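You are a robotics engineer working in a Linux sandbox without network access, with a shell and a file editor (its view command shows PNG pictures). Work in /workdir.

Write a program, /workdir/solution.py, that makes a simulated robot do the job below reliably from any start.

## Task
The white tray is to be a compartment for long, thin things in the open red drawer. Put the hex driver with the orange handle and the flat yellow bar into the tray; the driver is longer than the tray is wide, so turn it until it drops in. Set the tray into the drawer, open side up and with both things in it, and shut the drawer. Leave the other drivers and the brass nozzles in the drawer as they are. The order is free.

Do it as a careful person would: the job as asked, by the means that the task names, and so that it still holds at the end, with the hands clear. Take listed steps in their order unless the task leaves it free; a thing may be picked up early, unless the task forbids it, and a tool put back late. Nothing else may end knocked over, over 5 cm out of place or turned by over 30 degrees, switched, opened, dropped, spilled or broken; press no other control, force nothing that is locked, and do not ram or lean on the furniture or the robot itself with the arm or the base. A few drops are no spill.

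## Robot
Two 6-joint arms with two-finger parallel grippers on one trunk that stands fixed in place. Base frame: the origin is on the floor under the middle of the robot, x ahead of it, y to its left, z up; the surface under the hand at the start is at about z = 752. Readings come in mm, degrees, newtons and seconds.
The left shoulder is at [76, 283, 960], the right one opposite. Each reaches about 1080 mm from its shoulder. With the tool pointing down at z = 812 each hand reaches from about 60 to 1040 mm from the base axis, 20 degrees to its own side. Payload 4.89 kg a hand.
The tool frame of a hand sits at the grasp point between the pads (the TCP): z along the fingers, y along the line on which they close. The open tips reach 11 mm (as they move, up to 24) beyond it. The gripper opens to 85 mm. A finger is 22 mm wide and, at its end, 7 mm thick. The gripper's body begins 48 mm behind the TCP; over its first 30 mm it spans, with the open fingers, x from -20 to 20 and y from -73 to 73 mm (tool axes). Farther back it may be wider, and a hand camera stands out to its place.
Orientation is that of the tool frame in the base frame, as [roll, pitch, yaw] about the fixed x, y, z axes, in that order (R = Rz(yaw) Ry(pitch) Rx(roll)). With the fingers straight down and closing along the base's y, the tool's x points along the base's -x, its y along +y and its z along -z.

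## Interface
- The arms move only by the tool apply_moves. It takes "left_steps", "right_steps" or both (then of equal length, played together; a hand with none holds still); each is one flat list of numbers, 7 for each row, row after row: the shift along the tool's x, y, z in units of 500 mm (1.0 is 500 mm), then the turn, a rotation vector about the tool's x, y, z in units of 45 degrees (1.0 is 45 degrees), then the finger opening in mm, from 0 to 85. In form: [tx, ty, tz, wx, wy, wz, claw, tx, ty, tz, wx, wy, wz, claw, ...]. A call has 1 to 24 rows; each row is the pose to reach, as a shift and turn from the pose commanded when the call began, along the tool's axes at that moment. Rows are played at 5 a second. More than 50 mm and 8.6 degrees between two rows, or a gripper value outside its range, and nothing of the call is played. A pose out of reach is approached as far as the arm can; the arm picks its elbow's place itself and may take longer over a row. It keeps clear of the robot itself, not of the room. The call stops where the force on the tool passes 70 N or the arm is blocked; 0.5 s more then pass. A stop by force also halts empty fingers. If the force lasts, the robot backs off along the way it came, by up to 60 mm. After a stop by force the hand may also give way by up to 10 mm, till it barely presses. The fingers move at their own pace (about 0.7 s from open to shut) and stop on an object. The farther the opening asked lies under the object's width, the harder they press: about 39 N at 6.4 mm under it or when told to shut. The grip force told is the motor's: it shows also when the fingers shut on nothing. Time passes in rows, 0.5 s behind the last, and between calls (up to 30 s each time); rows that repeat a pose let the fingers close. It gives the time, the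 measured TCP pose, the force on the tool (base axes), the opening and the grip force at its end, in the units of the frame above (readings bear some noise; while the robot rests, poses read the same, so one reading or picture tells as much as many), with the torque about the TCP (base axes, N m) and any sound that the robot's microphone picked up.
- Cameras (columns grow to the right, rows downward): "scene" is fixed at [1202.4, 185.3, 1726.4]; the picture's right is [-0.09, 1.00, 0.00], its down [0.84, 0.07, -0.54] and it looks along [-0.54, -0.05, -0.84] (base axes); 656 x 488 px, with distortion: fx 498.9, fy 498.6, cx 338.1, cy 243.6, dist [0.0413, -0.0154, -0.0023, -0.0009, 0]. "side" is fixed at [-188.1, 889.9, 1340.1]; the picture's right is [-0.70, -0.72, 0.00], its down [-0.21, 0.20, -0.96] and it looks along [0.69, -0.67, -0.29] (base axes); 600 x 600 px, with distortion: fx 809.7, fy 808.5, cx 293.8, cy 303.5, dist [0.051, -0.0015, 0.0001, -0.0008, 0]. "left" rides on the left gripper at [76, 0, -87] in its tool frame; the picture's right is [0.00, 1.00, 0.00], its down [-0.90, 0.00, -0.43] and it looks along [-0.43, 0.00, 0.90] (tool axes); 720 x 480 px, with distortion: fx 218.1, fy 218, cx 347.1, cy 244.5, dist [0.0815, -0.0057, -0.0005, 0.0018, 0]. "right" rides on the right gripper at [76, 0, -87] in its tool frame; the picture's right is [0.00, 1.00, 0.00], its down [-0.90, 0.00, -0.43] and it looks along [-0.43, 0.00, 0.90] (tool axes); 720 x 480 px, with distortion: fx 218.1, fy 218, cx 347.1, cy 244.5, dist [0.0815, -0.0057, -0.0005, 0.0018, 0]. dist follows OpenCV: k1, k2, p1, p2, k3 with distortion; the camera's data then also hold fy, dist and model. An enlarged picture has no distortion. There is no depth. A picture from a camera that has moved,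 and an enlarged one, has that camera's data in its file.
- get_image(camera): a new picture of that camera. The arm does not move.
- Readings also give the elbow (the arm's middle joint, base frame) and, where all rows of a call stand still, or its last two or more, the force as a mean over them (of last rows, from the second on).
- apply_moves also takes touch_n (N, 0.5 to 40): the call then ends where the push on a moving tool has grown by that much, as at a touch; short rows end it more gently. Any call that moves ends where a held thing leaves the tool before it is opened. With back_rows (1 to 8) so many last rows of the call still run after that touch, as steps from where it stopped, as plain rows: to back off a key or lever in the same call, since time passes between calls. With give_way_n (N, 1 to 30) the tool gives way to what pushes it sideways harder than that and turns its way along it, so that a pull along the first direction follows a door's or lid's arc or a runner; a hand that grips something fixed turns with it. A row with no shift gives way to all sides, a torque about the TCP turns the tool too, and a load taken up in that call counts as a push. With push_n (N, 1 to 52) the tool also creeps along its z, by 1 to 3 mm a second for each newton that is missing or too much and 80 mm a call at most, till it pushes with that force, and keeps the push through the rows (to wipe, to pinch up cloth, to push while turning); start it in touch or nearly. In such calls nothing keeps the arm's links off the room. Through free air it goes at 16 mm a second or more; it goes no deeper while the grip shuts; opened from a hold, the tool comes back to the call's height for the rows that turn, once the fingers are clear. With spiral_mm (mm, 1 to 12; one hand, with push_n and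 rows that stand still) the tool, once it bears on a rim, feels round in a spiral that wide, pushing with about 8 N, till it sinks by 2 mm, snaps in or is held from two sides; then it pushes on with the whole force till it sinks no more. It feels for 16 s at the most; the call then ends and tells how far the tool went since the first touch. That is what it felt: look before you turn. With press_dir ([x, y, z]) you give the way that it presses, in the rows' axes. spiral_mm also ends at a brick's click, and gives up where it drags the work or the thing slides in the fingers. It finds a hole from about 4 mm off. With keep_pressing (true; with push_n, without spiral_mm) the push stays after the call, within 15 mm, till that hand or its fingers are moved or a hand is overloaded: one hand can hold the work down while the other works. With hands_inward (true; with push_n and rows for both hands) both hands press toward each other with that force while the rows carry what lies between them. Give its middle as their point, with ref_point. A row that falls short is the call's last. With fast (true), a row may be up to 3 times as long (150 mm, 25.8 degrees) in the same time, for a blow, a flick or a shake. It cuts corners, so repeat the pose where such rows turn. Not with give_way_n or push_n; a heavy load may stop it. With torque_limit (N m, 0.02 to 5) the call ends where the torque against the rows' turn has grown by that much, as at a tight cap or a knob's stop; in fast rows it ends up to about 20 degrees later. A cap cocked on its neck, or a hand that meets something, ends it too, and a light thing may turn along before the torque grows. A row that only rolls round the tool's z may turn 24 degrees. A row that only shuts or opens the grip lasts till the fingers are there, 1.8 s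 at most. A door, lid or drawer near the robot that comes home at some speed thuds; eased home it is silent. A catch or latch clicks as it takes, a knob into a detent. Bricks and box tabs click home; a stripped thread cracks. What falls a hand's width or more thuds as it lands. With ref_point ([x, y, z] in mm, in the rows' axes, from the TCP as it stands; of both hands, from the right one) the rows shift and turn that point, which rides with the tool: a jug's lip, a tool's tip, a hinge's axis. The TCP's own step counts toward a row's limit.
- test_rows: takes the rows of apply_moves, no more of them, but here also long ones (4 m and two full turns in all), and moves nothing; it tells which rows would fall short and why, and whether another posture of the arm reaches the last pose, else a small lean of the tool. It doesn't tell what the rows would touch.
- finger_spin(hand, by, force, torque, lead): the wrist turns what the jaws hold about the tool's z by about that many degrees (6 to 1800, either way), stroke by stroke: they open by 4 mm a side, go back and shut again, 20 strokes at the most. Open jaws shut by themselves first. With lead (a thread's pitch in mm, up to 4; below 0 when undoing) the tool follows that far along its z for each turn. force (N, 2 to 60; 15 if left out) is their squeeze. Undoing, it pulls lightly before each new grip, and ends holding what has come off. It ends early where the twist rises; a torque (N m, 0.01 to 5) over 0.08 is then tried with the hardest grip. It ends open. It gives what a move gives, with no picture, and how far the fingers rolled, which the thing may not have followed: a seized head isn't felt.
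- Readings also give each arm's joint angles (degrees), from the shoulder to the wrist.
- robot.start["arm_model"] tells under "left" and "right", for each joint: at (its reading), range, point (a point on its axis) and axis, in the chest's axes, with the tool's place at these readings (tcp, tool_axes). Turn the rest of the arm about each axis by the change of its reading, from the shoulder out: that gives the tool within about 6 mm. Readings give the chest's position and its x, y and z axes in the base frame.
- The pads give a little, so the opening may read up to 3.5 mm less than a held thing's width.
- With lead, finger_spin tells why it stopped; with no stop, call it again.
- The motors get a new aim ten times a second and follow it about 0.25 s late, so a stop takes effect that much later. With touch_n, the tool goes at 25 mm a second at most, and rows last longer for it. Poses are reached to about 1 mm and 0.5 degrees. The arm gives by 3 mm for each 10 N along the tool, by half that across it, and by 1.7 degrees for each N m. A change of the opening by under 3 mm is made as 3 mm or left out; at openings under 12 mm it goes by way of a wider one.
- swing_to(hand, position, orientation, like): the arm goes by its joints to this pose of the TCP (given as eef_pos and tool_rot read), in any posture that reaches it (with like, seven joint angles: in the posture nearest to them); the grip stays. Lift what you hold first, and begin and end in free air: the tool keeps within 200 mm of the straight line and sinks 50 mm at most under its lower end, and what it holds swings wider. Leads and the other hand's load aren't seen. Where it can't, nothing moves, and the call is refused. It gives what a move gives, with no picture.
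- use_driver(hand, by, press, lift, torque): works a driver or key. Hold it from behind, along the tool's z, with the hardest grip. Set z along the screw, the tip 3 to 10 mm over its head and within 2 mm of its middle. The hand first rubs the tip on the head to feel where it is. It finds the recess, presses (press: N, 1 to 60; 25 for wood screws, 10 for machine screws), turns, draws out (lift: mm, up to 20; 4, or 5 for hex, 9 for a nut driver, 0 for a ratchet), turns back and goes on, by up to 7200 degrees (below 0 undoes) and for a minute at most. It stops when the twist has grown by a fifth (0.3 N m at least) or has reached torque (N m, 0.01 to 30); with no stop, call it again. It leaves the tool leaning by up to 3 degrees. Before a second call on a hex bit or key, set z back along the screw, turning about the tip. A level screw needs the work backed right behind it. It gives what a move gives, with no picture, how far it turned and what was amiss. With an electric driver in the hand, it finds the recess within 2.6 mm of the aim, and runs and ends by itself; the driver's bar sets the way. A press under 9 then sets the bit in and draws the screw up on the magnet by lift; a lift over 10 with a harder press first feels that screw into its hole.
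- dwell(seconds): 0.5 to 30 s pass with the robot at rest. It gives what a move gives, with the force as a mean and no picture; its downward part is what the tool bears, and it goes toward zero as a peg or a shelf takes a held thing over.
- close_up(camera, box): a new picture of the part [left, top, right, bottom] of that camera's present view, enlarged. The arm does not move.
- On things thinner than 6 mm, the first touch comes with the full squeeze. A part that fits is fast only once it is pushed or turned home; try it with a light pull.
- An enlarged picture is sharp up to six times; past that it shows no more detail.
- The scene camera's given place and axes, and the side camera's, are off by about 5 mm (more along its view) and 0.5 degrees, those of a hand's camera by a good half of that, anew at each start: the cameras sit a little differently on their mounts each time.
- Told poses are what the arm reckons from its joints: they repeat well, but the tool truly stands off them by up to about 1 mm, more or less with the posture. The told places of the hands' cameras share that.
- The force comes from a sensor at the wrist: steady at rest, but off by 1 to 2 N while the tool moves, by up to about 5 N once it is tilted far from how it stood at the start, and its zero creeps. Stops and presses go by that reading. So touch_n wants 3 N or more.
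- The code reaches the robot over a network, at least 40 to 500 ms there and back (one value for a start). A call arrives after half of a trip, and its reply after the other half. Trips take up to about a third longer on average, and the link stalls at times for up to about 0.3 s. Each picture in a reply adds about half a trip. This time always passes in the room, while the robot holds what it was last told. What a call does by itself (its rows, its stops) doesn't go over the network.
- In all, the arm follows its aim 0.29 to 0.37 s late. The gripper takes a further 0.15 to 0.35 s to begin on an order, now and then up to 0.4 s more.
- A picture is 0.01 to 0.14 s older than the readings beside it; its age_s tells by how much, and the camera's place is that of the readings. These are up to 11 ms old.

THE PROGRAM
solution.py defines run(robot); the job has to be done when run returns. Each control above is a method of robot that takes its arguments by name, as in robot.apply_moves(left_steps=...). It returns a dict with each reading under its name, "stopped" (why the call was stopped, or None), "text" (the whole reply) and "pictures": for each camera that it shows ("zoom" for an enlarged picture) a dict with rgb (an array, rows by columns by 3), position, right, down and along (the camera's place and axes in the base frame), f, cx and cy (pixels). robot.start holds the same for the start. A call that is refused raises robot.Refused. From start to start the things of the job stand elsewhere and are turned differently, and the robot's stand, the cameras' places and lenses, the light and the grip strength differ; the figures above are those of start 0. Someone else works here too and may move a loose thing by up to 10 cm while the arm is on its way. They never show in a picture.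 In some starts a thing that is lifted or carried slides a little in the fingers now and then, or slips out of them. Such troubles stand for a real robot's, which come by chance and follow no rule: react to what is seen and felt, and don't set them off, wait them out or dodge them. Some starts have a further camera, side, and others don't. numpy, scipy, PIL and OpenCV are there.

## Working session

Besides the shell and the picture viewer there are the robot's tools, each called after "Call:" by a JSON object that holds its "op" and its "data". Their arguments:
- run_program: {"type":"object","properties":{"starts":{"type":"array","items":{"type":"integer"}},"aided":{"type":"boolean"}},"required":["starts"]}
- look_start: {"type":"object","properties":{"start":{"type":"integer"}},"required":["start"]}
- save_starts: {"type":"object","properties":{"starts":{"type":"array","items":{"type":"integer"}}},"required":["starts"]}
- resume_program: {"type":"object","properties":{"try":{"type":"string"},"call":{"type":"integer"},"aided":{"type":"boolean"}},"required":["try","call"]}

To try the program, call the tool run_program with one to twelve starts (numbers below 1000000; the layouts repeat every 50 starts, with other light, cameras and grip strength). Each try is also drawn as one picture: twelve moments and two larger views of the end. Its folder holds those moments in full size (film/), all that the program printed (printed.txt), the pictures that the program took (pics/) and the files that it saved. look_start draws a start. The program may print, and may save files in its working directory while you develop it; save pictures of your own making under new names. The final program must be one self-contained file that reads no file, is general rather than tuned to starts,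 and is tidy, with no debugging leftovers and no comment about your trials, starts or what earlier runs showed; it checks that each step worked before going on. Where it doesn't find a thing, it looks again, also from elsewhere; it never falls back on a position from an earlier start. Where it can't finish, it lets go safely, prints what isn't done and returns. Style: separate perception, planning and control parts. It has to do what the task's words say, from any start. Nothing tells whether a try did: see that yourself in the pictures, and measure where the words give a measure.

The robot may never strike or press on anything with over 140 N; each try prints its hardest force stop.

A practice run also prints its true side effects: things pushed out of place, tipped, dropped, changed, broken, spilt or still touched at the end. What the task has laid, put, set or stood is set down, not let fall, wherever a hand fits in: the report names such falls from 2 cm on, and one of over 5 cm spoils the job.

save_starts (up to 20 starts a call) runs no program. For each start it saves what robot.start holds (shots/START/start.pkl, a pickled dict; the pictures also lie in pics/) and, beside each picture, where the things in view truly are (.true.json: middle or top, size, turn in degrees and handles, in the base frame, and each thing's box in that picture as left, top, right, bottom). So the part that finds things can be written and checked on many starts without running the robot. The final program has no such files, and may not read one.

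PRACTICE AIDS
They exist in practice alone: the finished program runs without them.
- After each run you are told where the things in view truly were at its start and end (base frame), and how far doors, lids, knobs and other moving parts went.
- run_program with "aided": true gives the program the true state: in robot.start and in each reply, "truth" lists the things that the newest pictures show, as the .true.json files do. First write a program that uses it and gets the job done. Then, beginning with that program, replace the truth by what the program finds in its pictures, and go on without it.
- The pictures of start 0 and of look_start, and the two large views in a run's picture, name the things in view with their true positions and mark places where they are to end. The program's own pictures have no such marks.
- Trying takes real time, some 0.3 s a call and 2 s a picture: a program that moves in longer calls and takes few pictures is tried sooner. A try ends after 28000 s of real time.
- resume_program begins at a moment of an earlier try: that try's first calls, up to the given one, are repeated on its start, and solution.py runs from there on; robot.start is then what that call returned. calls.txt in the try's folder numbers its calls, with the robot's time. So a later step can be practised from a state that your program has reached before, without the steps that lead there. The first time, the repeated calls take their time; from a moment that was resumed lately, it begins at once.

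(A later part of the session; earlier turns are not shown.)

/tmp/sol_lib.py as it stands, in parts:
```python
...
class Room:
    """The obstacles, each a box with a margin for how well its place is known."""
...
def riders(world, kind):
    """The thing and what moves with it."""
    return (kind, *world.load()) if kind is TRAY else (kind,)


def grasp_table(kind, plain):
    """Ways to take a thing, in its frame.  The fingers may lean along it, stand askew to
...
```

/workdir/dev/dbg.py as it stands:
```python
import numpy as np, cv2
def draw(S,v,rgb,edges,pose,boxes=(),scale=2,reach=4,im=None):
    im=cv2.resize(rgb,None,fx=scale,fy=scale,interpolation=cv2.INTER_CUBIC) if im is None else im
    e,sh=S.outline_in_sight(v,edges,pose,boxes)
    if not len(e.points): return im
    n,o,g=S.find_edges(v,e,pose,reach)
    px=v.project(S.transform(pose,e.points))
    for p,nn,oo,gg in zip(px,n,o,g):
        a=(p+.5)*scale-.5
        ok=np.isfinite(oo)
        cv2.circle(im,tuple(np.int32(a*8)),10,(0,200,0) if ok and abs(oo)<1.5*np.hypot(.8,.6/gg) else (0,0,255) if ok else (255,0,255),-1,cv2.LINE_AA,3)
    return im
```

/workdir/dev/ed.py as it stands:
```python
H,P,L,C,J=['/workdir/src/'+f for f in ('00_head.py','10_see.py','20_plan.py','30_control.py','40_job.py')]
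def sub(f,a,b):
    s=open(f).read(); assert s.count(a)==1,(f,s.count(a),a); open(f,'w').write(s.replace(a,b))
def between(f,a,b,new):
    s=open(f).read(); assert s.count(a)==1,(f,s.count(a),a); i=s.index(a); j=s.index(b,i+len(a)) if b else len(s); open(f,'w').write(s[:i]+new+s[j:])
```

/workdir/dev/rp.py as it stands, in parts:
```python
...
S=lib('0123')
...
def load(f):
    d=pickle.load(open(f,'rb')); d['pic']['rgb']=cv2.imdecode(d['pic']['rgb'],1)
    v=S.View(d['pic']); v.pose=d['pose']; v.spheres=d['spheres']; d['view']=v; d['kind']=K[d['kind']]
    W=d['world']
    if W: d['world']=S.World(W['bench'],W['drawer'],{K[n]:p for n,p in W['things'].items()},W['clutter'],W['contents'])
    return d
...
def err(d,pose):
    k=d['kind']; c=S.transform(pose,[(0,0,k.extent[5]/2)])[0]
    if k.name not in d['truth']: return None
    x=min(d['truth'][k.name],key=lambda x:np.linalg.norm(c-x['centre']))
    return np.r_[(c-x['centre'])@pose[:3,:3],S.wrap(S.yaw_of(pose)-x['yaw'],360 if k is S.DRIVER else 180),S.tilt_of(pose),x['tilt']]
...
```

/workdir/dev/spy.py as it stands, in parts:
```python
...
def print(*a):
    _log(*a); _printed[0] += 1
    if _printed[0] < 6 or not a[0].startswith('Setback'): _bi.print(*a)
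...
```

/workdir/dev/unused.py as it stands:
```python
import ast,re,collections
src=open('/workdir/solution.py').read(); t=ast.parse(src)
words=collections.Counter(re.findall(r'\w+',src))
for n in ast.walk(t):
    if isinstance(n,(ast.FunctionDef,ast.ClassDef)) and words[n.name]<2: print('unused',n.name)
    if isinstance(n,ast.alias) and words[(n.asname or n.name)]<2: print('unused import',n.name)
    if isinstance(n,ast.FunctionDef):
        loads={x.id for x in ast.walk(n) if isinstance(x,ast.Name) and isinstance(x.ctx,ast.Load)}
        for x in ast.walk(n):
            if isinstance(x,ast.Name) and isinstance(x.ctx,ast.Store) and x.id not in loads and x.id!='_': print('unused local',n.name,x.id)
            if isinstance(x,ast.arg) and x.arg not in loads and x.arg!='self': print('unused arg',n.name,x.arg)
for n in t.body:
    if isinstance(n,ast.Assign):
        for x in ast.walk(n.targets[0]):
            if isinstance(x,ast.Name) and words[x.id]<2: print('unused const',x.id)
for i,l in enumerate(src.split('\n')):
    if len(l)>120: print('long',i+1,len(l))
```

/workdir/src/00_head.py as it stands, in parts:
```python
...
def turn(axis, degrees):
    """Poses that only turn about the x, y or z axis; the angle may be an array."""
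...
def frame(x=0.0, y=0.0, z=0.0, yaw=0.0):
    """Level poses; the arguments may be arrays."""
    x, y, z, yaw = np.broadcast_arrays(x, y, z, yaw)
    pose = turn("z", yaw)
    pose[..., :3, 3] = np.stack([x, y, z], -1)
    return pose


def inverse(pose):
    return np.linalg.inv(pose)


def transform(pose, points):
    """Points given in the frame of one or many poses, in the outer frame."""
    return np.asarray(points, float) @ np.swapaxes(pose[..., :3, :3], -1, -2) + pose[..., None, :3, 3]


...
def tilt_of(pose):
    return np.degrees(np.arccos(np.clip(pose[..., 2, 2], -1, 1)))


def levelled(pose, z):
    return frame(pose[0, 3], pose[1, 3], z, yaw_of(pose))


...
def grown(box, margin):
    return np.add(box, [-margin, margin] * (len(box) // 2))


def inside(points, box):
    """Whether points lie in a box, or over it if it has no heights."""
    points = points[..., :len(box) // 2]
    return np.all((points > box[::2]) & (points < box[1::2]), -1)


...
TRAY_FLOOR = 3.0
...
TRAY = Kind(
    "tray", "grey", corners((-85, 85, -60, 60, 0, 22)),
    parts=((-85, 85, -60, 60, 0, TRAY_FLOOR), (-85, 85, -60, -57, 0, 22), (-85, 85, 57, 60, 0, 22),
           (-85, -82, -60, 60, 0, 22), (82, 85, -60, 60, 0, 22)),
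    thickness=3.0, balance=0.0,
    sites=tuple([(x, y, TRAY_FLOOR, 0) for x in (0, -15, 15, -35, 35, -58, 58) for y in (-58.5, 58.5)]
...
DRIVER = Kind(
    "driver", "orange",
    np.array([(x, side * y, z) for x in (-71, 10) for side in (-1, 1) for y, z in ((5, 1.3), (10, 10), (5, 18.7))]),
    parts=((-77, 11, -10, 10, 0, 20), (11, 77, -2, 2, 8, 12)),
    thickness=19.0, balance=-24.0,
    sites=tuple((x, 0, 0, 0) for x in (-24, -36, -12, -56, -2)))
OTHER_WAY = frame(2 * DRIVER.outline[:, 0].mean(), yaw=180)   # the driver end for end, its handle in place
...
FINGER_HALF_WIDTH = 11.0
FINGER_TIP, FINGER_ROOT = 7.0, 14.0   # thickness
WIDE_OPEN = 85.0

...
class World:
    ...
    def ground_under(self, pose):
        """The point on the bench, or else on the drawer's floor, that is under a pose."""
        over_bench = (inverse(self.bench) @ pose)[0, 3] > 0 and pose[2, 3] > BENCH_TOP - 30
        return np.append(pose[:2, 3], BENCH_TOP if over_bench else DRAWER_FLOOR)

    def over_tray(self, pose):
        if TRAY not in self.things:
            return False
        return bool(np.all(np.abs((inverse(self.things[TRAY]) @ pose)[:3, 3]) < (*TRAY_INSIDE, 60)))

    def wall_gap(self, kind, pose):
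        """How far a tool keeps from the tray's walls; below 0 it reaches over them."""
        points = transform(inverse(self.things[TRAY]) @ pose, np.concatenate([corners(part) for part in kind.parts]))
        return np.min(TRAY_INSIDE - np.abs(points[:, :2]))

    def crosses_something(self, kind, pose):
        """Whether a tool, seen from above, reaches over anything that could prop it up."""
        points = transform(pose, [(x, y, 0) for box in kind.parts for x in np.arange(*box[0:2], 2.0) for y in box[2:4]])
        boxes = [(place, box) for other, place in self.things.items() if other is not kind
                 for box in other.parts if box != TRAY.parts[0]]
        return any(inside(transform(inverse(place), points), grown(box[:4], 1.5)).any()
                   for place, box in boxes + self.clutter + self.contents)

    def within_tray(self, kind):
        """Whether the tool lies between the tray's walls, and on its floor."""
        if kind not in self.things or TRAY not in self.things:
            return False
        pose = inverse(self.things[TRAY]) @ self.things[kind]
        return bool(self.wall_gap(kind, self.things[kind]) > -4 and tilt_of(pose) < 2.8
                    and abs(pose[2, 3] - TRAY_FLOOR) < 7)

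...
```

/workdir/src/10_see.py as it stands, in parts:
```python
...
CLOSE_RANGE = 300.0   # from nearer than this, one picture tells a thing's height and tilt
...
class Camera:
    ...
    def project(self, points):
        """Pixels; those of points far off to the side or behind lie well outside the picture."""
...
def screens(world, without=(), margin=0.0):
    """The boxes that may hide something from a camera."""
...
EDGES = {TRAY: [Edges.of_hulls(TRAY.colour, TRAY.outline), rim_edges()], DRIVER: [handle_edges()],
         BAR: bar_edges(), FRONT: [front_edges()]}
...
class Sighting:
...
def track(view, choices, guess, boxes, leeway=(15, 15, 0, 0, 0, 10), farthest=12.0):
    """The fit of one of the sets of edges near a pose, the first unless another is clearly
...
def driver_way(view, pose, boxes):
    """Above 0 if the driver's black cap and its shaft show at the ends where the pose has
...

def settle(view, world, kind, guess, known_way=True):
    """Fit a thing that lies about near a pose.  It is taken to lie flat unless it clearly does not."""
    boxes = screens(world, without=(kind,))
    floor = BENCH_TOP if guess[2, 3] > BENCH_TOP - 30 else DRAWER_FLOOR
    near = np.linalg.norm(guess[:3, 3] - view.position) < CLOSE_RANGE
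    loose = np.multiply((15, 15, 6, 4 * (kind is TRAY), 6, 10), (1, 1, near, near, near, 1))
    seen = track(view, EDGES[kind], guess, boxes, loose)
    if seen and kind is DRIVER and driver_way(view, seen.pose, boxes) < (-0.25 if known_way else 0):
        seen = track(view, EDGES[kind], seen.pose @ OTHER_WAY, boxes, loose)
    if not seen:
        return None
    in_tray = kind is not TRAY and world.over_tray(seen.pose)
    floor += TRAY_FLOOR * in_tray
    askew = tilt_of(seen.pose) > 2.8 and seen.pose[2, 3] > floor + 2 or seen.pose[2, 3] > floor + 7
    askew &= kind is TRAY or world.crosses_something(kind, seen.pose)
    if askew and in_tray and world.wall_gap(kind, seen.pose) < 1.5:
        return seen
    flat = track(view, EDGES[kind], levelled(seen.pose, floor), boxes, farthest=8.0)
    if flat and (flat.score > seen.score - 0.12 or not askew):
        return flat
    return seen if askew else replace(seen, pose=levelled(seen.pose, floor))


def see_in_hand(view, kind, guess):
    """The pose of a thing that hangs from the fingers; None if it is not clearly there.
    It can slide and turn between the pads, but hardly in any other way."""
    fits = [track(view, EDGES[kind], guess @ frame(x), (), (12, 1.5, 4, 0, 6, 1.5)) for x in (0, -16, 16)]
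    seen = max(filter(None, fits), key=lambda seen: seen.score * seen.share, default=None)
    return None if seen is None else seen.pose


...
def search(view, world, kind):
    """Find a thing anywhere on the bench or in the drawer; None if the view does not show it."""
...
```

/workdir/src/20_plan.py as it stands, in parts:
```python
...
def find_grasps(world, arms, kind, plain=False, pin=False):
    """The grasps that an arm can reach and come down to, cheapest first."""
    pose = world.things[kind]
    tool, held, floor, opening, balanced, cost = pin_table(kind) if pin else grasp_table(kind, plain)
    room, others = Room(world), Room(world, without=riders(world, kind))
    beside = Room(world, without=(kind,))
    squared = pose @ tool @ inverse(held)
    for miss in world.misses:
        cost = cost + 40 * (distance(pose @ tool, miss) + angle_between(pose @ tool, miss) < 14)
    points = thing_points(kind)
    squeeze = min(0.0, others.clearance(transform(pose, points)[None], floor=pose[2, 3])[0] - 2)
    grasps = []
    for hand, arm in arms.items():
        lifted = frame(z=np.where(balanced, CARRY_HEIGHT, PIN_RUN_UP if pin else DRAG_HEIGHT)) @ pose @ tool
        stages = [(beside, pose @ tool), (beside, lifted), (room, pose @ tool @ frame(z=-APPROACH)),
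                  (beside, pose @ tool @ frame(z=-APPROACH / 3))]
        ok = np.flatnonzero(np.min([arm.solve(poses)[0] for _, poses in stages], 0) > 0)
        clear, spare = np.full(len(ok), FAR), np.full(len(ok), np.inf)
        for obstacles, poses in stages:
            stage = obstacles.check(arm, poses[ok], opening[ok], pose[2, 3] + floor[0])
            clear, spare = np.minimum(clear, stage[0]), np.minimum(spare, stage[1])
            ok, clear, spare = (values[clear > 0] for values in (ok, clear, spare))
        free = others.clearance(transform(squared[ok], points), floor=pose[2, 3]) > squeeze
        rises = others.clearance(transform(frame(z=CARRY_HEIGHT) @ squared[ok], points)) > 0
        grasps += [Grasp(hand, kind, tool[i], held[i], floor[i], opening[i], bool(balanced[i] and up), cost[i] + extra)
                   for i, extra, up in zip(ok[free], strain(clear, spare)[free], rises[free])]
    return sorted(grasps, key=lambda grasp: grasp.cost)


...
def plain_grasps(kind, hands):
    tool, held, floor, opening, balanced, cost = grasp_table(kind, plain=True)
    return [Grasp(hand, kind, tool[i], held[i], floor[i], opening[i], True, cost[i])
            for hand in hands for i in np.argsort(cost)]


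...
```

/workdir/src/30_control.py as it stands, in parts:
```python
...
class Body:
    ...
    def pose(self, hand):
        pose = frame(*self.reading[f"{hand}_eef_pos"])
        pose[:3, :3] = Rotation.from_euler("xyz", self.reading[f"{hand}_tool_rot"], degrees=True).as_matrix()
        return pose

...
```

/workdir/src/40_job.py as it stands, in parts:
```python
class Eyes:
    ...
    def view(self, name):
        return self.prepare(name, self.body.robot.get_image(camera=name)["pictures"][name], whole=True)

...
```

Call:
{"op": "run_program", "data": {"starts": [51,54,57,63,68], "aided": true}}

```text
start 51: the program ran to its end; ended at 241 s after 104 calls; force stops 0; side effects: none; picture: runs/017_start51/film.png
truly, at the start (base frame, mm): hex driver middle [834.0, 417.0, 910.0], turned 178.0 degrees; white sorting tray top [759.0, 224.0, 903.0], turned 166.0 degrees; test bar middle [899.0, -219.0, 905.0], turned -116.0 degrees; sorting tray middle [759.0, 224.0, 911.0], turned 166.0 degrees; inside of the third island drawer top [594.0, 17.0, 752.0], turned -90.0 degrees; third island drawer middle [536.0, 17.0, 784.0], slid to 300.0 (shut 0.0, open 312.0); brass nozzle middle [548.0, -193.0, 762.0], turned -77.0 degrees; brass nozzle middle [547.0, -157.0, 762.0], turned -104.0 degrees; brass nozzle middle [548.0, -103.0, 762.0], turned -84.0 degrees; hex driver middle [456.0, 137.0, 762.0], turned -78.0 degrees
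truly, at the end (base frame, mm): hex driver middle [860.0, 144.0, 765.0], turned 101.0 degrees; test bar middle [818.0, 119.0, 760.0], turned 99.0 degrees; sorting tray middle [845.0, 140.0, 763.0], turned 101.0 degrees; third island drawer middle [836.0, 17.0, 784.0], slid to -0.0 (shut 0.0, open 312.0)
truly, parts that move: third island drawer slides from 0 (shut) to 312 (open) mm: 300 at the start, 0 to 300 on the way, -0 at the end; white printer print head slides from -90 (shut) to 90 (open) mm: 0 at the start, 0 to 0 on the way, 0 at the end; white printer gantry slides from -100 (shut) to 10 (open) mm: -0 at the start, -0 to -0 on the way, -0 at the end; white printer model dial turns from 0 (shut) to 60 (open) degrees: -0 at the start, -0 to -0 on the way, -0 at the end; white printer bed carriage slides from -50 (shut) to 30 (open) mm: -0 at the start, -0 to -0 on the way, -0 at the end; second island drawer slides from 0 (shut) to 312 (open) mm: 0 at the start, 0 to 0 on the way, 0 at the end; third pull-out board slides from 0 (shut) to 300 (open) mm: 0 at the start, 0 to 0 on the way, 0 at the end; second pull-out board slides from 0 (shut) to 300 (open) mm: 0 at the start, 0 to 0 on the way, 0 at the end
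Setback: the fingers missed the tray.
Setback: the left hand did not get through (stopped in row 7 (left hand): the held thing left the tool; the commanded pose is now the measured one).
Setback: dropped for the test.
Setback: the left hand did not get through (stopped in row 6 (left hand): the held thing left the tool; the commanded pose is now the measured one).
Done: both things lie in the tray, the tray is in the drawer, and the drawer is shut.
calls 104 time 240.6 cpu 29

start 54: the program ran to its end; ended at 317 s after 132 calls; force stops 0; side effects: none; picture: runs/017_start54/film.png
truly, at the start (base frame, mm): hex driver middle [766.0, 288.0, 910.0], turned 0.0 degrees; white sorting tray top [842.0, 24.0, 903.0], turned -19.0 degrees; test bar middle [844.0, -167.0, 905.0], turned 166.0 degrees; sorting tray middle [842.0, 24.0, 911.0], turned -19.0 degrees; inside of the third island drawer top [594.0, 17.0, 752.0], turned -90.0 degrees; third island drawer middle [536.0, 17.0, 784.0], slid to 300.0 (shut 0.0, open 312.0); hex driver middle [456.0, 137.0, 762.0], turned -78.0 degrees; hex driver middle [647.0, 132.0, 762.0], turned -77.0 degrees; brass nozzle middle [547.0, -157.0, 762.0], turned -104.0 degrees; brass nozzle middle [548.0, -193.0, 762.0], turned -77.0 degrees; brass nozzle middle [548.0, -103.0, 762.0], turned -84.0 degrees; brass nozzle middle [549.0, -64.0, 762.0], turned -76.0 degrees; brass nozzle middle [548.0, -10.0, 762.0], turned -97.0 degrees
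truly, at the end (base frame, mm): hex driver middle [865.0, 141.0, 765.0], turned -78.0 degrees; test bar middle [827.0, 126.0, 763.0], turned 103.0 degrees; sorting tray middle [849.0, 136.0, 763.0], turned -78.0 degrees; third island drawer middle [836.0, 17.0, 784.0], slid to -0.0 (shut 0.0, open 312.0)
truly, parts that move: third island drawer slides from 0 (shut) to 312 (open) mm: 300 at the start, -0 to 300 on the way, -0 at the end; white printer gantry slides from -100 (shut) to 10 (open) mm: -0 at the start, -0 to -0 on the way, -0 at the end; white printer model dial turns from 0 (shut) to 60 (open) degrees: -0 at the start, -0 to -0 on the way, -0 at the end; white printer bed carriage slides from -50 (shut) to 30 (open) mm: -0 at the start, -0 to -0 on the way, -0 at the end; second island drawer slides from 0 (shut) to 312 (open) mm: 0 at the start, 0 to 0 on the way, 0 at the end; third pull-out board slides from 0 (shut) to 300 (open) mm: 0 at the start, 0 to 0 on the way, 0 at the end; second pull-out board slides from 0 (shut) to 300 (open) mm: 0 at the start, 0 to 0 on the way, 0 at the end; fourth island drawer slides from 0 (shut) to 312 (open) mm: 0 at the start, 0 to 0 on the way, 0 at the end
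Setback: dropped for the test.
Setback: dropped for the test.
Done: both things lie in the tray, the tray is in the drawer, and the drawer is shut.
calls 132 time 316.7 cpu 31

start 57: the program ran to its end; ended at 170 s after 84 calls; force stops 0; side effects: none; picture: runs/017_start57/film.png
truly, at the start (base frame, mm): hex driver middle [861.0, 385.0, 910.0], turned 48.0 degrees; white sorting tray top [808.0, 221.0, 903.0], turned 14.0 degrees; test bar middle [906.0, -49.0, 905.0], turned 160.0 degrees; sorting tray middle [808.0, 221.0, 911.0], turned 14.0 degrees; inside of the third island drawer top [594.0, 17.0, 752.0], turned -90.0 degrees; third island drawer middle [536.0, 17.0, 784.0], slid to 300.0 (shut 0.0, open 312.0); brass nozzle middle [548.0, -103.0, 762.0], turned -84.0 degrees; brass nozzle middle [549.0, -64.0, 762.0], turned -76.0 degrees; brass nozzle middle [547.0, -157.0, 762.0], turned -104.0 degrees; hex driver middle [647.0, 132.0, 762.0], turned -77.0 degrees; brass nozzle middle [548.0, -10.0, 762.0], turned -97.0 degrees; brass nozzle middle [548.0, -193.0, 762.0], turned -77.0 degrees; hex driver middle [456.0, 137.0, 762.0], turned -78.0 degrees
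truly, at the end (base frame, mm): hex driver middle [839.0, 118.0, 765.0], turned 101.0 degrees; test bar middle [889.0, 122.0, 760.0], turned -81.0 degrees; sorting tray middle [856.0, 123.0, 763.0], turned 102.0 degrees; third island drawer middle [836.0, 17.0, 784.0], slid to -0.0 (shut 0.0, open 312.0)
truly, parts that move: third island drawer slides from 0 (shut) to 312 (open) mm: 300 at the start, -0 to 300 on the way, -0 at the end; white printer print head slides from -90 (shut) to 90 (open) mm: 0 at the start, 0 to 0 on the way, 0 at the end; white printer gantry slides from -100 (shut) to 10 (open) mm: -0 at the start, -0 to -0 on the way, -0 at the end; white printer model dial turns from 0 (shut) to 60 (open) degrees: -0 at the start, -0 to -0 on the way, -0 at the end; white printer bed carriage slides from -50 (shut) to 30 (open) mm: -0 at the start, -0 to -0 on the way, -0 at the end; second island drawer slides from 0 (shut) to 312 (open) mm: 0 at the start, 0 to 0 on the way, 0 at the end; second pull-out board slides from 0 (shut) to 300 (open) mm: 0 at the start, 0 to 0 on the way, 0 at the end; third pull-out board slides from 0 (shut) to 300 (open) mm: 0 at the start, 0 to 0 on the way, 0 at the end
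Setback: dropped for the test.
Setback: dropped for the test.
Done: both things lie in the tray, the tray is in the drawer, and the drawer is shut.
calls 84 time 170.1 cpu 21

start 63: the program ran to its end; ended at 295 s after 125 calls; force stops 0; side effects: none; picture: runs/017_start63/film.png
truly, at the start (base frame, mm): hex driver middle [874.0, 393.0, 910.0], turned -133.0 degrees; white sorting tray top [873.0, 33.0, 903.0], turned -26.0 degrees; test bar middle [805.0, -121.0, 905.0], turned 46.0 degrees; sorting tray middle [873.0, 33.0, 911.0], turned -26.0 degrees; inside of the third island drawer top [594.0, -33.0, 752.0], turned -90.0 degrees; third island drawer middle [536.0, -33.0, 784.0], slid to 300.0 (shut 0.0, open 312.0); brass nozzle middle [548.0, -243.0, 762.0], turned -77.0 degrees; brass nozzle middle [547.0, -207.0, 762.0], turned -104.0 degrees; brass nozzle middle [548.0, -153.0, 762.0], turned -84.0 degrees; brass nozzle middle [549.0, -114.0, 762.0], turned -76.0 degrees; brass nozzle middle [548.0, -60.0, 762.0], turned -97.0 degrees
truly, at the end (base frame, mm): hex driver middle [865.0, 18.0, 913.0], turned 153.0 degrees; white sorting tray top [873.0, 32.0, 903.0], turned -26.0 degrees; test bar middle [860.0, -1.0, 927.0], turned -8.0 degrees; sorting tray middle [873.0, 32.0, 911.0], turned -26.0 degrees; inside of the third island drawer top [594.0, -33.0, 752.0], turned -90.0 degrees; third island drawer middle [536.0, -33.0, 784.0], slid to 300.0 (shut 0.0, open 312.0)
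truly, parts that move: third island drawer slides from 0 (shut) to 312 (open) mm: 300 at the start, 300 to 300 on the way, 300 at the end; white printer print head slides from -90 (shut) to 90 (open) mm: 0 at the start, 0 to 0 on the way, 0 at the end; white printer gantry slides from -100 (shut) to 10 (open) mm: -0 at the start, -0 to -0 on the way, -0 at the end; white printer model dial turns from 0 (shut) to 60 (open) degrees: -0 at the start, -0 to -0 on the way, -0 at the end; white printer bed carriage slides from -50 (shut) to 30 (open) mm: -0 at the start, -0 to -0 on the way, -0 at the end; second island drawer slides from 0 (shut) to 312 (open) mm: 0 at the start, 0 to 0 on the way, 0 at the end; second pull-out board slides from 0 (shut) to 300 (open) mm: 0 at the start, 0 to 0 on the way, 0 at the end; third pull-out board slides from 0 (shut) to 300 (open) mm: 0 at the start, 0 to 0 on the way, 0 at the end
Setback: the fingers missed the driver.
Setback: dropped for the test.
Setback: dropped for the test.
Gave up: the bar was not found. Not done: the bar is not in the tray; the tray is not in the drawer; the drawer is not shut.
calls 125 time 295.3 cpu 30

start 68: the program ran to its end; ended at 252 s after 101 calls; force stops 0; side effects: none; picture: runs/017_start68/film.png
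truly, at the start (base frame, mm): hex driver middle [845.0, 409.0, 910.0], turned -64.0 degrees; white sorting tray top [780.0, -12.0, 903.0], turned -100.0 degrees; test bar middle [914.0, -223.0, 905.0], turned 139.0 degrees; sorting tray middle [780.0, -12.0, 911.0], turned -100.0 degrees; inside of the third island drawer top [594.0, -33.0, 752.0], turned -90.0 degrees; third island drawer middle [536.0, -33.0, 784.0], slid to 300.0 (shut 0.0, open 312.0); brass nozzle middle [547.0, -207.0, 762.0], turned -104.0 degrees; brass nozzle middle [548.0, -243.0, 762.0], turned -77.0 degrees; brass nozzle middle [548.0, -153.0, 762.0], turned -84.0 degrees; brass nozzle middle [549.0, -114.0, 762.0], turned -76.0 degrees; brass nozzle middle [548.0, -60.0, 762.0], turned -97.0 degrees; hex driver middle [456.0, 87.0, 762.0], turned -78.0 degrees; hex driver middle [647.0, 82.0, 762.0], turned -77.0 degrees
truly, at the end (base frame, mm): hex driver middle [870.0, 80.0, 765.0], turned -78.0 degrees; test bar middle [826.0, 76.0, 760.0], turned 102.0 degrees; sorting tray middle [852.0, 80.0, 763.0], turned -78.0 degrees; third island drawer middle [836.0, -33.0, 784.0], slid to -0.0 (shut 0.0, open 312.0)
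truly, parts that move: third island drawer slides from 0 (shut) to 312 (open) mm: 300 at the start, -0 to 300 on the way, -0 at the end; white printer gantry slides from -100 (shut) to 10 (open) mm: -0 at the start, -0 to -0 on the way, -0 at the end; white printer model dial turns from 0 (shut) to 60 (open) degrees: -0 at the start, -0 to -0 on the way, -0 at the end; white printer bed carriage slides from -50 (shut) to 30 (open) mm: -0 at the start, -0 to -0 on the way, -0 at the end; second island drawer slides from 0 (shut) to 312 (open) mm: 0 at the start, 0 to 0 on the way, 0 at the end; second pull-out board slides from 0 (shut) to 300 (open) mm: 0 at the start, 0 to 0 on the way, 0 at the end; third pull-out board slides from 0 (shut) to 300 (open) mm: 0 at the start, 0 to 0 on the way, 0 at the end; fourth island drawer slides from 0 (shut) to 312 (open) mm: 0 at the start, 0 to 0 on the way, 0 at the end
Setback: dropped for the test.
Setback: dropped for the test.
Done: both things lie in the tray, the tray is in the drawer, and the drawer is shut.
calls 101 time 251.3 cpu 26
```

```bash
cd /workdir; for s in 51 54 68; do echo == $s; grep -A9 "^DROP" runs/017_start$s/log.txt | grep -E "DROP|search|settle|MOVE" | cut -c1-150; done; cd dev; cat > t37.py <<'E'
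from rp import *
fs=sorted(glob.glob(sys.argv[1]))[int(sys.argv[2]):]
ims=[]
for f in fs:
    d=load(f); v=d['view']; k=d['kind']
    if k.name not in d['truth'] or len(ims)>=8: continue
    t=d['truth'][k.name][0]; dist=np.linalg.norm(v.position-t['centre'])
    if dist>420: continue
    print(f[-30:],d['ok'],int(dist),t['centre'],t['yaw'],t['tilt'])
    im=cv2.resize(d['pic']['rgb'][...,::-1],None,fx=2,fy=2,interpolation=cv2.INTER_CUBIC); c=np.int32(v.project(np.array([t['centre']]))[0]*2)
    im=cv2.copyMakeBorder(im,200,200,200,200,0)[c[1]+40:c[1]+360,c[0]+40:c[0]+360].copy(); cv2.putText(im,f[-26:-16],(3,14),0,.5,(0,0,255)); ims.append(im)
ims+= [0*ims[0]]*(-len(ims)%4)
cv2.imwrite('/workdir/v/t37.png',np.vstack([np.hstack(ims[i:i+4]) for i in range(0,len(ims),4)]))
E
PYTHONPATH=.:$PYTHONPATH python t37.py '../runs/017_start63/d*search_bar*' 2
```

```text
== 51
DROP bar [33.2 68.7]
   #65 search bar [772.7  62.7 905. ] yaw 138.9 tilt 0.0  ERR [0.8 1.  0. ] yaw -0.1 tt 180 sc 1.00 sh 1.00
   #66 settle bar [773.1  62.5 905. ] yaw 139.0 tilt 0.0  ERR [0.4 1.  0. ] yaw -0.0 tt 180 sc 0.98 sh 1.00
MOVE #66 t140.5 left bar -> tray tilt 0 skew 0 cant 0 at [0. 0.] open 34 bal 1 cost 6
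   #69 settle bar [774.7  61.9 905. ] yaw 139.1 tilt 0.0  ERR [-1.3  0.4  0. ] yaw 0.1 tt 180 sc 0.95 sh 1.00
== 54
DROP driver [28.8 56.1]
   #28 search driver [830.3  87.6 924.3] yaw -15.0 tilt 2.6  ERR [-0.7  1.4 -7.7] yaw -0.0 tt 0 sc 1.00 sh 1.00
   #29 settle driver [830.7  87.2 926.1] yaw -15.2 tilt 1.0  ERR [-0.5  1.1 -5.9] yaw -0.2 tt 0 sc 1.00 sh 1.00
MOVE #29 t65.9 right tray -> bench tilt 0 skew 0 cant 0 at [ 0. 58.] open 21 bal 0 cost 0
   #33 settle tray [841.8  24.  911. ] yaw 161.1 tilt 0.0  ERR [0.2 0.  0. ] yaw 0.1 tt 0 sc 1.00 sh 0.65
   #43 settle tray [815.8 -38.5 911. ] yaw 160.7 tilt 0.0  ERR [ 0.4 -0.4  0. ] yaw -0.3 tt 0 sc 0.89 sh 0.80
DROP bar [32.5 68.4]
   #79 search bar [ 821.2 -131.8  905. ] yaw 157.3 tilt 0.0  ERR [ 1.3  1.4 -3. ] yaw 0.3 tt 90 sc 0.90 sh 1.00
   #80 settle bar [ 823.2 -132.4  905. ] yaw 157.3 tilt 0.0  ERR [-0.7  1.2 -3. ] yaw 0.3 tt 90 sc 0.99 sh 1.00
MOVE #80 t185.3 right bar -> bench tilt 0 skew 0 cant 0 at [-43.   0.] open 25 bal 0 cost 46
   #83 settle bar [ 822.2 -130.7  905. ] yaw 157.3 tilt 0.0  ERR [ 0.9  0.  -3. ] yaw 0.3 tt 90 sc 0.95 sh 1.00
   #93 settle bar [ 816.3 -163.3  905. ] yaw 157.1 tilt 0.0  ERR [ 0.9 -0.4 -3. ] yaw 0.1 tt 90 sc 0.95 sh 1.00
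== 68
DROP driver [62.7 15.5]
   #29 search driver [767.3  76.4 915.1] yaw -83.5 tilt 14.4  ERR [ -7.1  -2.4 -16.6] yaw -0.5 tt 18 sc 1.00 sh 0.98
   #30 settle driver [767.4  75.9 918.4] yaw -83.5 tilt 15.3  ERR [ -6.   -2.3 -13.5] yaw -0.5 tt 18 sc 0.98 sh 0.98
MOVE #30 t75.8 left driver -> tray tilt 0 skew 0 cant 0 at [-36.   0.] open 37 bal 1 cost 6
   #33 settle driver [769.9  70.8 928.7] yaw -83.4 tilt 17.1  ERR [ 1.7 -0.5 -5.1] yaw -0.4 tt 18 sc 1.00 sh 1.00
   #40 settle tray [780.  -12.3 911. ] yaw 79.8 tilt 0.0  ERR [-0.3 -0.1  0. ] yaw -0.2 tt 0 sc 1.00 sh 0.56
DROP bar [74.5 52.6]
   #61 search bar [822.7 -93.2 917.2] yaw 114.6 tilt 3.1  ERR [-1.4  1.2 -9.9] yaw 0.6 tt 22 sc 1.00 sh 1.00
   #62 settle bar [822.  -91.8 920.5] yaw 114.4 tilt 9.2  ERR [ 0.7  1.2 -6.5] yaw 0.4 tt 22 sc 1.00 sh 1.00
MOVE #62 t145.8 right bar -> tray tilt 24 skew 0 cant 0 at [-10.   0.] open 34 bal 1 cost 33
   #64 settle bar [821.1 -90.9 927.2] yaw 114.9 tilt 14.5  ERR [0.8 1.6 0.5] yaw 0.9 tt 22 sc 0.93 sh 1.00
   #71 settle tray [779.4 -11.  911. ] yaw 80.2 tilt 0.0  ERR [0.9 0.7 0. ] yaw 0.2 tt 0 sc 0.99 sh 0.70
tart63/d068_026_search_bar.pkl False 246 [860.0, -1.0, 927.0] -8.0 1
tart63/d070_028_search_bar.pkl False 246 [860.0, -1.0, 927.0] -8.0 1
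tart63/d075_031_search_bar.pkl False 343 [860.0, -1.0, 927.0] -8.0 1Traceback (most recent call last):
  File "/workdir/dev/t37.py", line 11, in <module>
    im=cv2.copyMakeBorder(im,200,200,200,200,0)[c[1]+40:c[1]+360,c[0]+40:c[0]+360].copy(); cv2.putText(im,f[-26:-16],(3,14),0,.5,(0,0,255)); ims.append(im)
                                                                                           ~~~~~~~~~~~^^^^^^^^^^^^^^^^^^^^^^^^^^^^^^^^^^^^^
cv2.error: OpenCV(4.12.0) :-1: error: (-5:Bad argument) in function 'putText'
> Overload resolution failed:
>  - Layout of the output array img is incompatible with cv::Mat
>  - Expected Ptr<cv::UMat> for argument 'img'
```

View /workdir/v/t37.png

```text
The path /workdir/v/t37.png does not exist. Please provide a valid path.
```

```bash
cd /workdir/dev; export PYTHONPATH=.:$PYTHONPATH; cat > e46.py <<'E'
from ed import *
sub(H, '''FINGER_TIP, FINGER_ROOT = 7.0, 14.0   # thickness
''', '''FINGER_TIP = 7.0   # thickness
''')
sub(L, '''    tool, held, floor, opening, balanced, cost = grasp_table(kind, plain=True)
''', '''    tool, held, floor, opening, _, cost = grasp_table(kind, plain=True)
''')
between(H, '''    def crosses_something(''', '''    def within_tray(''', '''    def resting(self, kind, pose, reach=0.0):
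        """The pose in which a tool lies at this spot, on whatever is under it or within `reach` of that."""
        under = np.array([(x, y, box[4]) for box in kind.parts for x in np.arange(*box[0:2], 2.0)
                          for y in np.linspace(*box[2:4], 7)])
        points, heights = transform(pose, under), np.full(len(under), self.ground_under(pose)[2])
        for place, box in [(place, box) for other, place in self.things.items() if other is not kind
                           for box in other.parts] + self.clutter + self.contents:
            over = inside(transform(inverse(place), points), grown(box[:4], reach))
            if abs(place[2, 3] - self.ground_under(pose)[2]) < 40:
                heights[over] = np.maximum(heights[over], place[2, 3] + box[5])
        pitches = turn("y", np.arange(-30, 31))
        lifts = (heights - transform(pitches, under - [kind.balance, 0, 0])[..., 2]).max(1)
        centre = pose @ frame(kind.balance)
        return levelled(centre, lifts.min()) @ pitches[np.argmin(lifts)] @ frame(-kind.balance)

''')
between(P, '''def settle(''', '''def see_in_hand(''', '''def in_line_of_sight(view, kind, seen, pose):
    """The pose, shifted level so that the thing's middle shows in the view where it does at `seen`."""
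    former, middle = (transform(way, kind.outline).mean(0) for way in (seen, pose))
    ray = view.position - former
    return frame(*former - middle + ray * (middle[2] - former[2]) / ray[2]) @ pose


def see_propped(view, world, kind, guess, boxes):
    """The fit of a tool that lies on the tray's rim or across another thing; None if it does not."""
    floor, fits = world.ground_under(guess)[2], []
    for height in (0, 11, 22):
        seen = Sighting(in_line_of_sight(view, kind, guess, levelled(guess, floor + height)))
        for _ in range(3):
            rest = world.resting(kind, seen.pose, reach=1.5)
            seen = rest[2, 3] > floor + TRAY_FLOOR + 2 and track(
                view, EDGES[kind], in_line_of_sight(view, kind, seen.pose, rest), boxes, (15, 15, 2, 8, 2, 10))
            if not seen:
                break
        else:
            fits.append(seen)
    return max(fits, key=lambda seen: seen.score, default=None)


def settle(view, world, kind, guess, known_way=True):
    """Fit a thing that lies about near a pose.  It is taken to lie flat unless it clearly does not."""
    boxes = screens(world, without=(kind,))
    floor = world.ground_under(guess)[2]
    near = np.linalg.norm(guess[:3, 3] - view.position) < CLOSE_RANGE
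    loose = np.multiply((15, 15, 6, 4 * (kind is TRAY), 6, 10), (1, 1, near, near, near, 1))
    seen = track(view, EDGES[kind], guess, boxes, loose)
    if not seen and kind is not TRAY:
        seen = see_propped(view, world, kind, guess, boxes)
    if seen and kind is DRIVER and driver_way(view, seen.pose, boxes) < (-0.25 if known_way else 0):
        seen = track(view, EDGES[kind], seen.pose @ OTHER_WAY, boxes, loose)
    if not seen:
        return None
    in_tray = kind is not TRAY and world.over_tray(seen.pose)
    floor += TRAY_FLOOR * in_tray
    askew = None
    if tilt_of(seen.pose) > 2.8 and seen.pose[2, 3] > floor + 2 or seen.pose[2, 3] > floor + 7 or seen.score < 0.75:
        askew = seen if kind is TRAY else see_propped(view, world, kind, seen.pose, boxes)
    if askew and in_tray and world.wall_gap(kind, askew.pose) < 1.5:
        return askew
    flat = track(view, EDGES[kind], levelled(seen.pose, floor), boxes, farthest=8.0)
    if flat and (not askew or flat.score > askew.score - 0.12):
        return flat
    return askew or replace(seen, pose=levelled(seen.pose, floor))


''')
E
cp ../src/10_see.py /tmp/10_see_old.py; cp ../src/00_head.py /tmp/00_head_old.py; python e46.py; cat > t38.py <<'E'
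from rp import *
n=0
for f in sorted(sum((glob.glob(a) for a in sys.argv[1:]),[])):
    d=load(f); v=d['view']; k=d['kind']
    if d['what']=='hand' or k is S.TRAY or k.name not in d['truth']: continue
    t=max(d['truth'][k.name],key=lambda t:t['centre'][2])
    if t['centre'][2]<917.5: continue
    r=S.settle(v,d['world'],k,d['guess']) if d['what']=='settle' else S.search(v,d['world'],k)
    print(f.split('runs/')[1][:-4],int(np.linalg.norm(v.position-t['centre'])),'z',t['centre'][2],d['ok'],r and (err(d,r.pose),round(float(r.score),2)))
E
python t38.py '../runs/017*/d*.pkl'
```

```text
017_start54/d028_014_search_driver 237 z 932.0 True (array([-0.5,  1.8, -1. ,  0. ,  1.9,  0. ]), 0.99)
017_start54/d029_015_settle_driver 237 z 932.0 True (array([-0.4,  1.4, -1.5, -0.1,  2.6,  0. ]), 1.0)
017_start54/d047_018_settle_driver 194 z 932.0 False None
017_start54/d048_019_search_driver 194 z 932.0 True (array([ 0.6, -0.7, -0.3,  0.1,  1.2,  0. ]), 0.94)
017_start54/d050_020_settle_driver 187 z 932.0 True (array([ 1.1, -0.4, -0.8,  0.6,  1.3,  0. ]), 0.99)
017_start63/d068_026_search_bar 246 z 927.0 False (array([-0.3, -0.3,  0.1,  0.3,  6.1,  1. ]), 1.0)
017_start63/d069_027_search_bar 894 z 927.0 False (array([10.9, -1.5,  1.3,  0.4,  7.2,  1. ]), 1.0)
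017_start63/d070_028_search_bar 246 z 927.0 False (array([-0.3, -0.4,  0. ,  0.4,  6.4,  1. ]), 1.0)
017_start63/d071_029_search_bar 897 z 927.0 False None
017_start63/d072_030_search_bar 1504 z 927.0 False (array([-12.2,   3.9,   1.4,  -2.6,   7.8,   1. ]), 1.0)
017_start63/d075_031_search_bar 343 z 927.0 False None
017_start63/d078_032_search_bar 289 z 927.0 False (array([ 0.5, -1.1,  0.5,  0.8,  0.7,  1. ]), 0.99)
017_start63/d080_033_search_bar 173 z 927.0 False None
017_start63/d084_034_search_bar 535 z 927.0 False None
017_start63/d088_035_search_bar 474 z 927.0 False None
017_start63/d091_036_search_bar 265 z 927.0 False (array([341.7, -76.6,  75.8,  67.7,  11.9,   1. ]), 0.97)
017_start63/d094_037_search_bar 343 z 927.0 False None
017_start63/d098_038_search_bar 361 z 927.0 False None
017_start63/d102_039_search_bar 451 z 927.0 False None
017_start63/d105_040_search_bar 332 z 927.0 False None
017_start63/d107_041_search_bar 173 z 927.0 False None
017_start63/d111_042_search_bar 520 z 927.0 False None
017_start63/d115_043_search_bar 511 z 927.0 False None
017_start63/d118_044_search_bar 216 z 927.0 False (array([-0.4,  1.9,  0.6,  0.7,  2.1,  1. ]), 1.0)
017_start63/d121_045_search_bar 350 z 927.0 False None
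017_start63/d124_046_search_bar 233 z 927.0 False None
017_start68/d029_013_search_driver 236 z 933.0 True (array([-2.4, -1.5,  1.1, -1. , 21.7, 18. ]), 0.99)
017_start68/d030_014_settle_driver 236 z 933.0 True (array([-1.9, -1.5,  0.8, -1.6, 21.6, 18. ]), 0.98)
017_start68/d033_015_settle_driver 190 z 933.0 True (array([-1.7, -0.4,  0.1, -1. , 15.2, 18. ]), 0.98)
017_start68/d061_023_search_bar 241 z 927.0 True (array([-0.6,  1.3, -1.4,  0.7,  0.4, 22. ]), 0.99)
017_start68/d062_024_settle_bar 241 z 927.0 True (array([-1.1,  1.7, -2.1,  0.9, 14.7, 22. ]), 0.97)
017_start68/d064_025_settle_bar 187 z 927.0 True (array([ 4. ,  1.6, -1.6,  2.9, 15.7, 22. ]), 0.98)
```

```bash
cd /workdir/dev; export PYTHONPATH=.:$PYTHONPATH; cat > t39.py <<'E'
from rp import *
ims=[]
for f in sys.argv[1:]:
    d=load(glob.glob(f)[0]); v=d['view']; k=d['kind']; w=d['world']
    r=S.search(v,w,k) if d['what']=='search' else S.settle(v,w,k,d['guess'])
    im=np.ascontiguousarray(d['pic']['rgb'][...,::-1])
    if r: print((S.inverse(w.bench)@r.pose)[:3,3],r.score,r.share,S.tilt_of(r.pose)); im=draw(S,v,im,S.EDGES[k][0],r.pose,S.screens(w,without=(k,)),scale=1)
    ims.append(cv2.resize(im,(720,480)))
cv2.imwrite('/workdir/v/t39.png',np.hstack(ims))
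E
python t39.py '../runs/017_start63/d091_036*' '../runs/017_start63/d080_033*'
```

```text
[430.5 289.8 930. ] 0.967391304347826 1.0 11.850819146101147
```

View /workdir/v/t39.png

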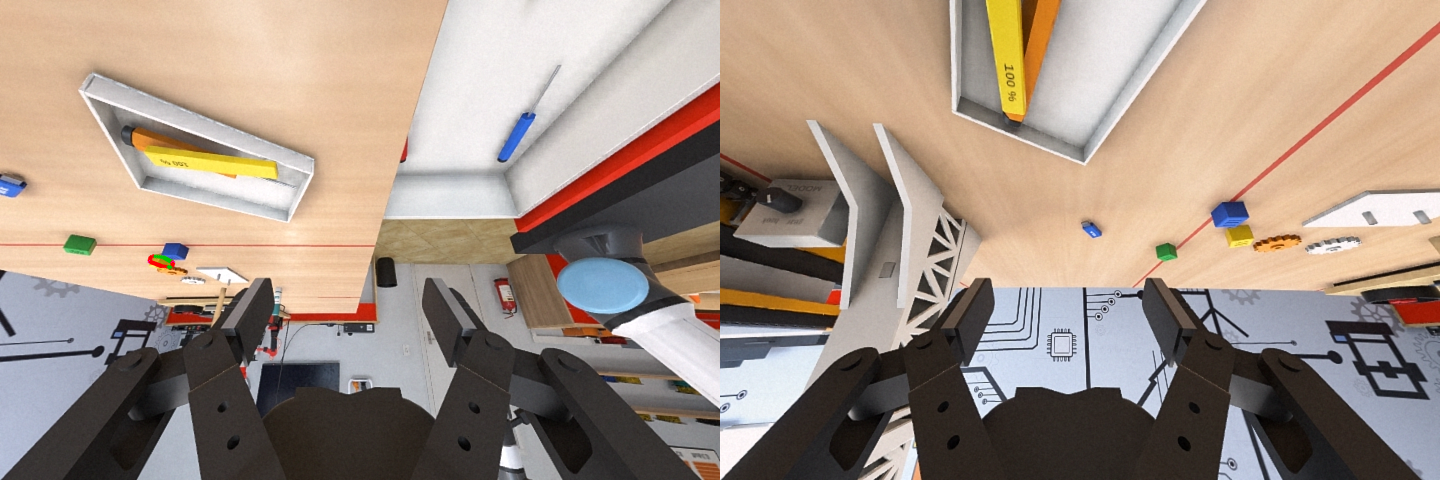

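```bash
cd /workdir/dev; export PYTHONPATH=.:$PYTHONPATH; cat > e47.py <<'E'
from ed import *
between(H, '''    def resting(''', '''    def within_tray(''', '''    def resting(self, kind, pose):
        """The pose in which a tool lies at this spot, on whatever is under it or just beside that."""
        under = np.array([(x, y, box[4]) for box in kind.parts for x in np.arange(*box[0:2], 2.0)
                          for y in np.linspace(*box[2:4], 7)])
        ground = self.ground_under(pose)[2]
        points, heights = transform(pose, under), np.full(len(under), ground)
        props = [(place, box) for other, place in self.things.items() if other is not kind for box in other.parts]
        for place, box in props + self.contents:
            over = inside(transform(inverse(place), points), grown(box[:4], 1.5)) & (abs(place[2, 3] - ground) < 10)
            heights[over] = np.maximum(heights[over], place[2, 3] + box[5])
        pitches = turn("y", np.arange(-30, 31))
        lifts = (heights - transform(pitches, under - [kind.balance, 0, 0])[..., 2]).max(1)
        return levelled(pose @ frame(kind.balance), lifts.min()) @ pitches[np.argmin(lifts)] @ frame(-kind.balance)

''')
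sub(P, 'world.resting(kind, seen.pose, reach=1.5)', 'world.resting(kind, seen.pose)')
sub(L, '''    room, others = Room(world), Room(world, without=riders(world, kind))
''', '''    if not pin and pose[2, 3] > world.ground_under(pose)[2] + TRAY_FLOOR + 1:   # keep off what props it up
        tool, held = frame(z=2.5) @ tool, frame(z=2.5) @ held
    room, others = Room(world), Room(world, without=riders(world, kind))
''')
E
python e47.py; python t38.py '../runs/017_start63/d09*.pkl' | head -3; cat > t40.py <<'E'
from rp import *
import collections, time
c=collections.Counter(); t0=time.time()
for f in sorted(sum((glob.glob(a) for a in sys.argv[1:]),[])):
    d=load(f); v=d['view']; k=d['kind']
    if d['what']=='hand' or k is S.TRAY or k.name not in d['truth']: continue
    r=S.settle(v,d['world'],k,d['guess']) if d['what']=='settle' else S.search(v,d['world'],k)
    e=r and err(d,r.pose); c[d['what'],d['ok'],r is not None]+=1
    if r and (np.abs(e[:3]).max()>7 or e[4]>2.8) or (d['ok'] and not r): print(f.split('runs/')[1][:-4],d['ok'],r and (e,round(float(r.score),2),round(float(r.share),2)))
print(dict(c),time.time()-t0)
E
(python t40.py '../runs/013*/d*.pkl' '../runs/011*/d*.pkl' > /tmp/a.txt & python t40.py '../runs/016*/d*.pkl' '../runs/010*/d*.pkl' '../runs/012*/d*.pkl' > /tmp/b.txt; wait); cat /tmp/a.txt /tmp/b.txt | cut -c1-200
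```

```text
017_start63/d091_036_search_bar 265 z 927.0 False None
017_start63/d094_037_search_bar 343 z 927.0 False None
017_start63/d098_038_search_bar 361 z 927.0 False None
011_start13/d012_008_search_driver True (array([  45.9,    1.6,    0. , -179.9,    0. ,    0. ]), 0.76, 0.98)
013_start20/d011_008_search_driver True (array([-7. ,  3.7,  0. , -0.5,  0. ,  0. ]), 1.0, 0.74)
{('search', True, True): 73, ('settle', True, True): 210, ('search', False, False): 27, ('settle', False, False): 6, ('settle', False, True): 5} 143.48995161056519
{('search', True, True): 97, ('settle', True, True): 236, ('search', False, False): 40, ('settle', False, True): 10, ('settle', False, False): 4} 180.43894696235657
```

```bash
cd /workdir && ./b.sh && python dev/unused.py; wc -l solution.py src/*.py; cat b.sh; ls runs | tail -20
```

```text
1933 solution.py
  1933 solution.py
   337 src/00_head.py
   515 src/10_see.py
   582 src/20_plan.py
    64 src/30_control.py
   435 src/40_job.py
  3866 total
#!/bin/bash
cd /workdir; cat src/[0-9]*.py "$@" > solution.py; python3 -c "import ast;ast.parse(open('solution.py').read())"; python3 -m pyflakes solution.py 2>/dev/null; wc -l solution.py
013_start25
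013_start26
013_start9
014_start23
015_start27
015_start28
015_start29
016_start125
016_start156
016_start159
016_start173
016_start224
016_start77
016_start78
016_start79
017_start51
017_start54
017_start57
017_start63
017_start68
```

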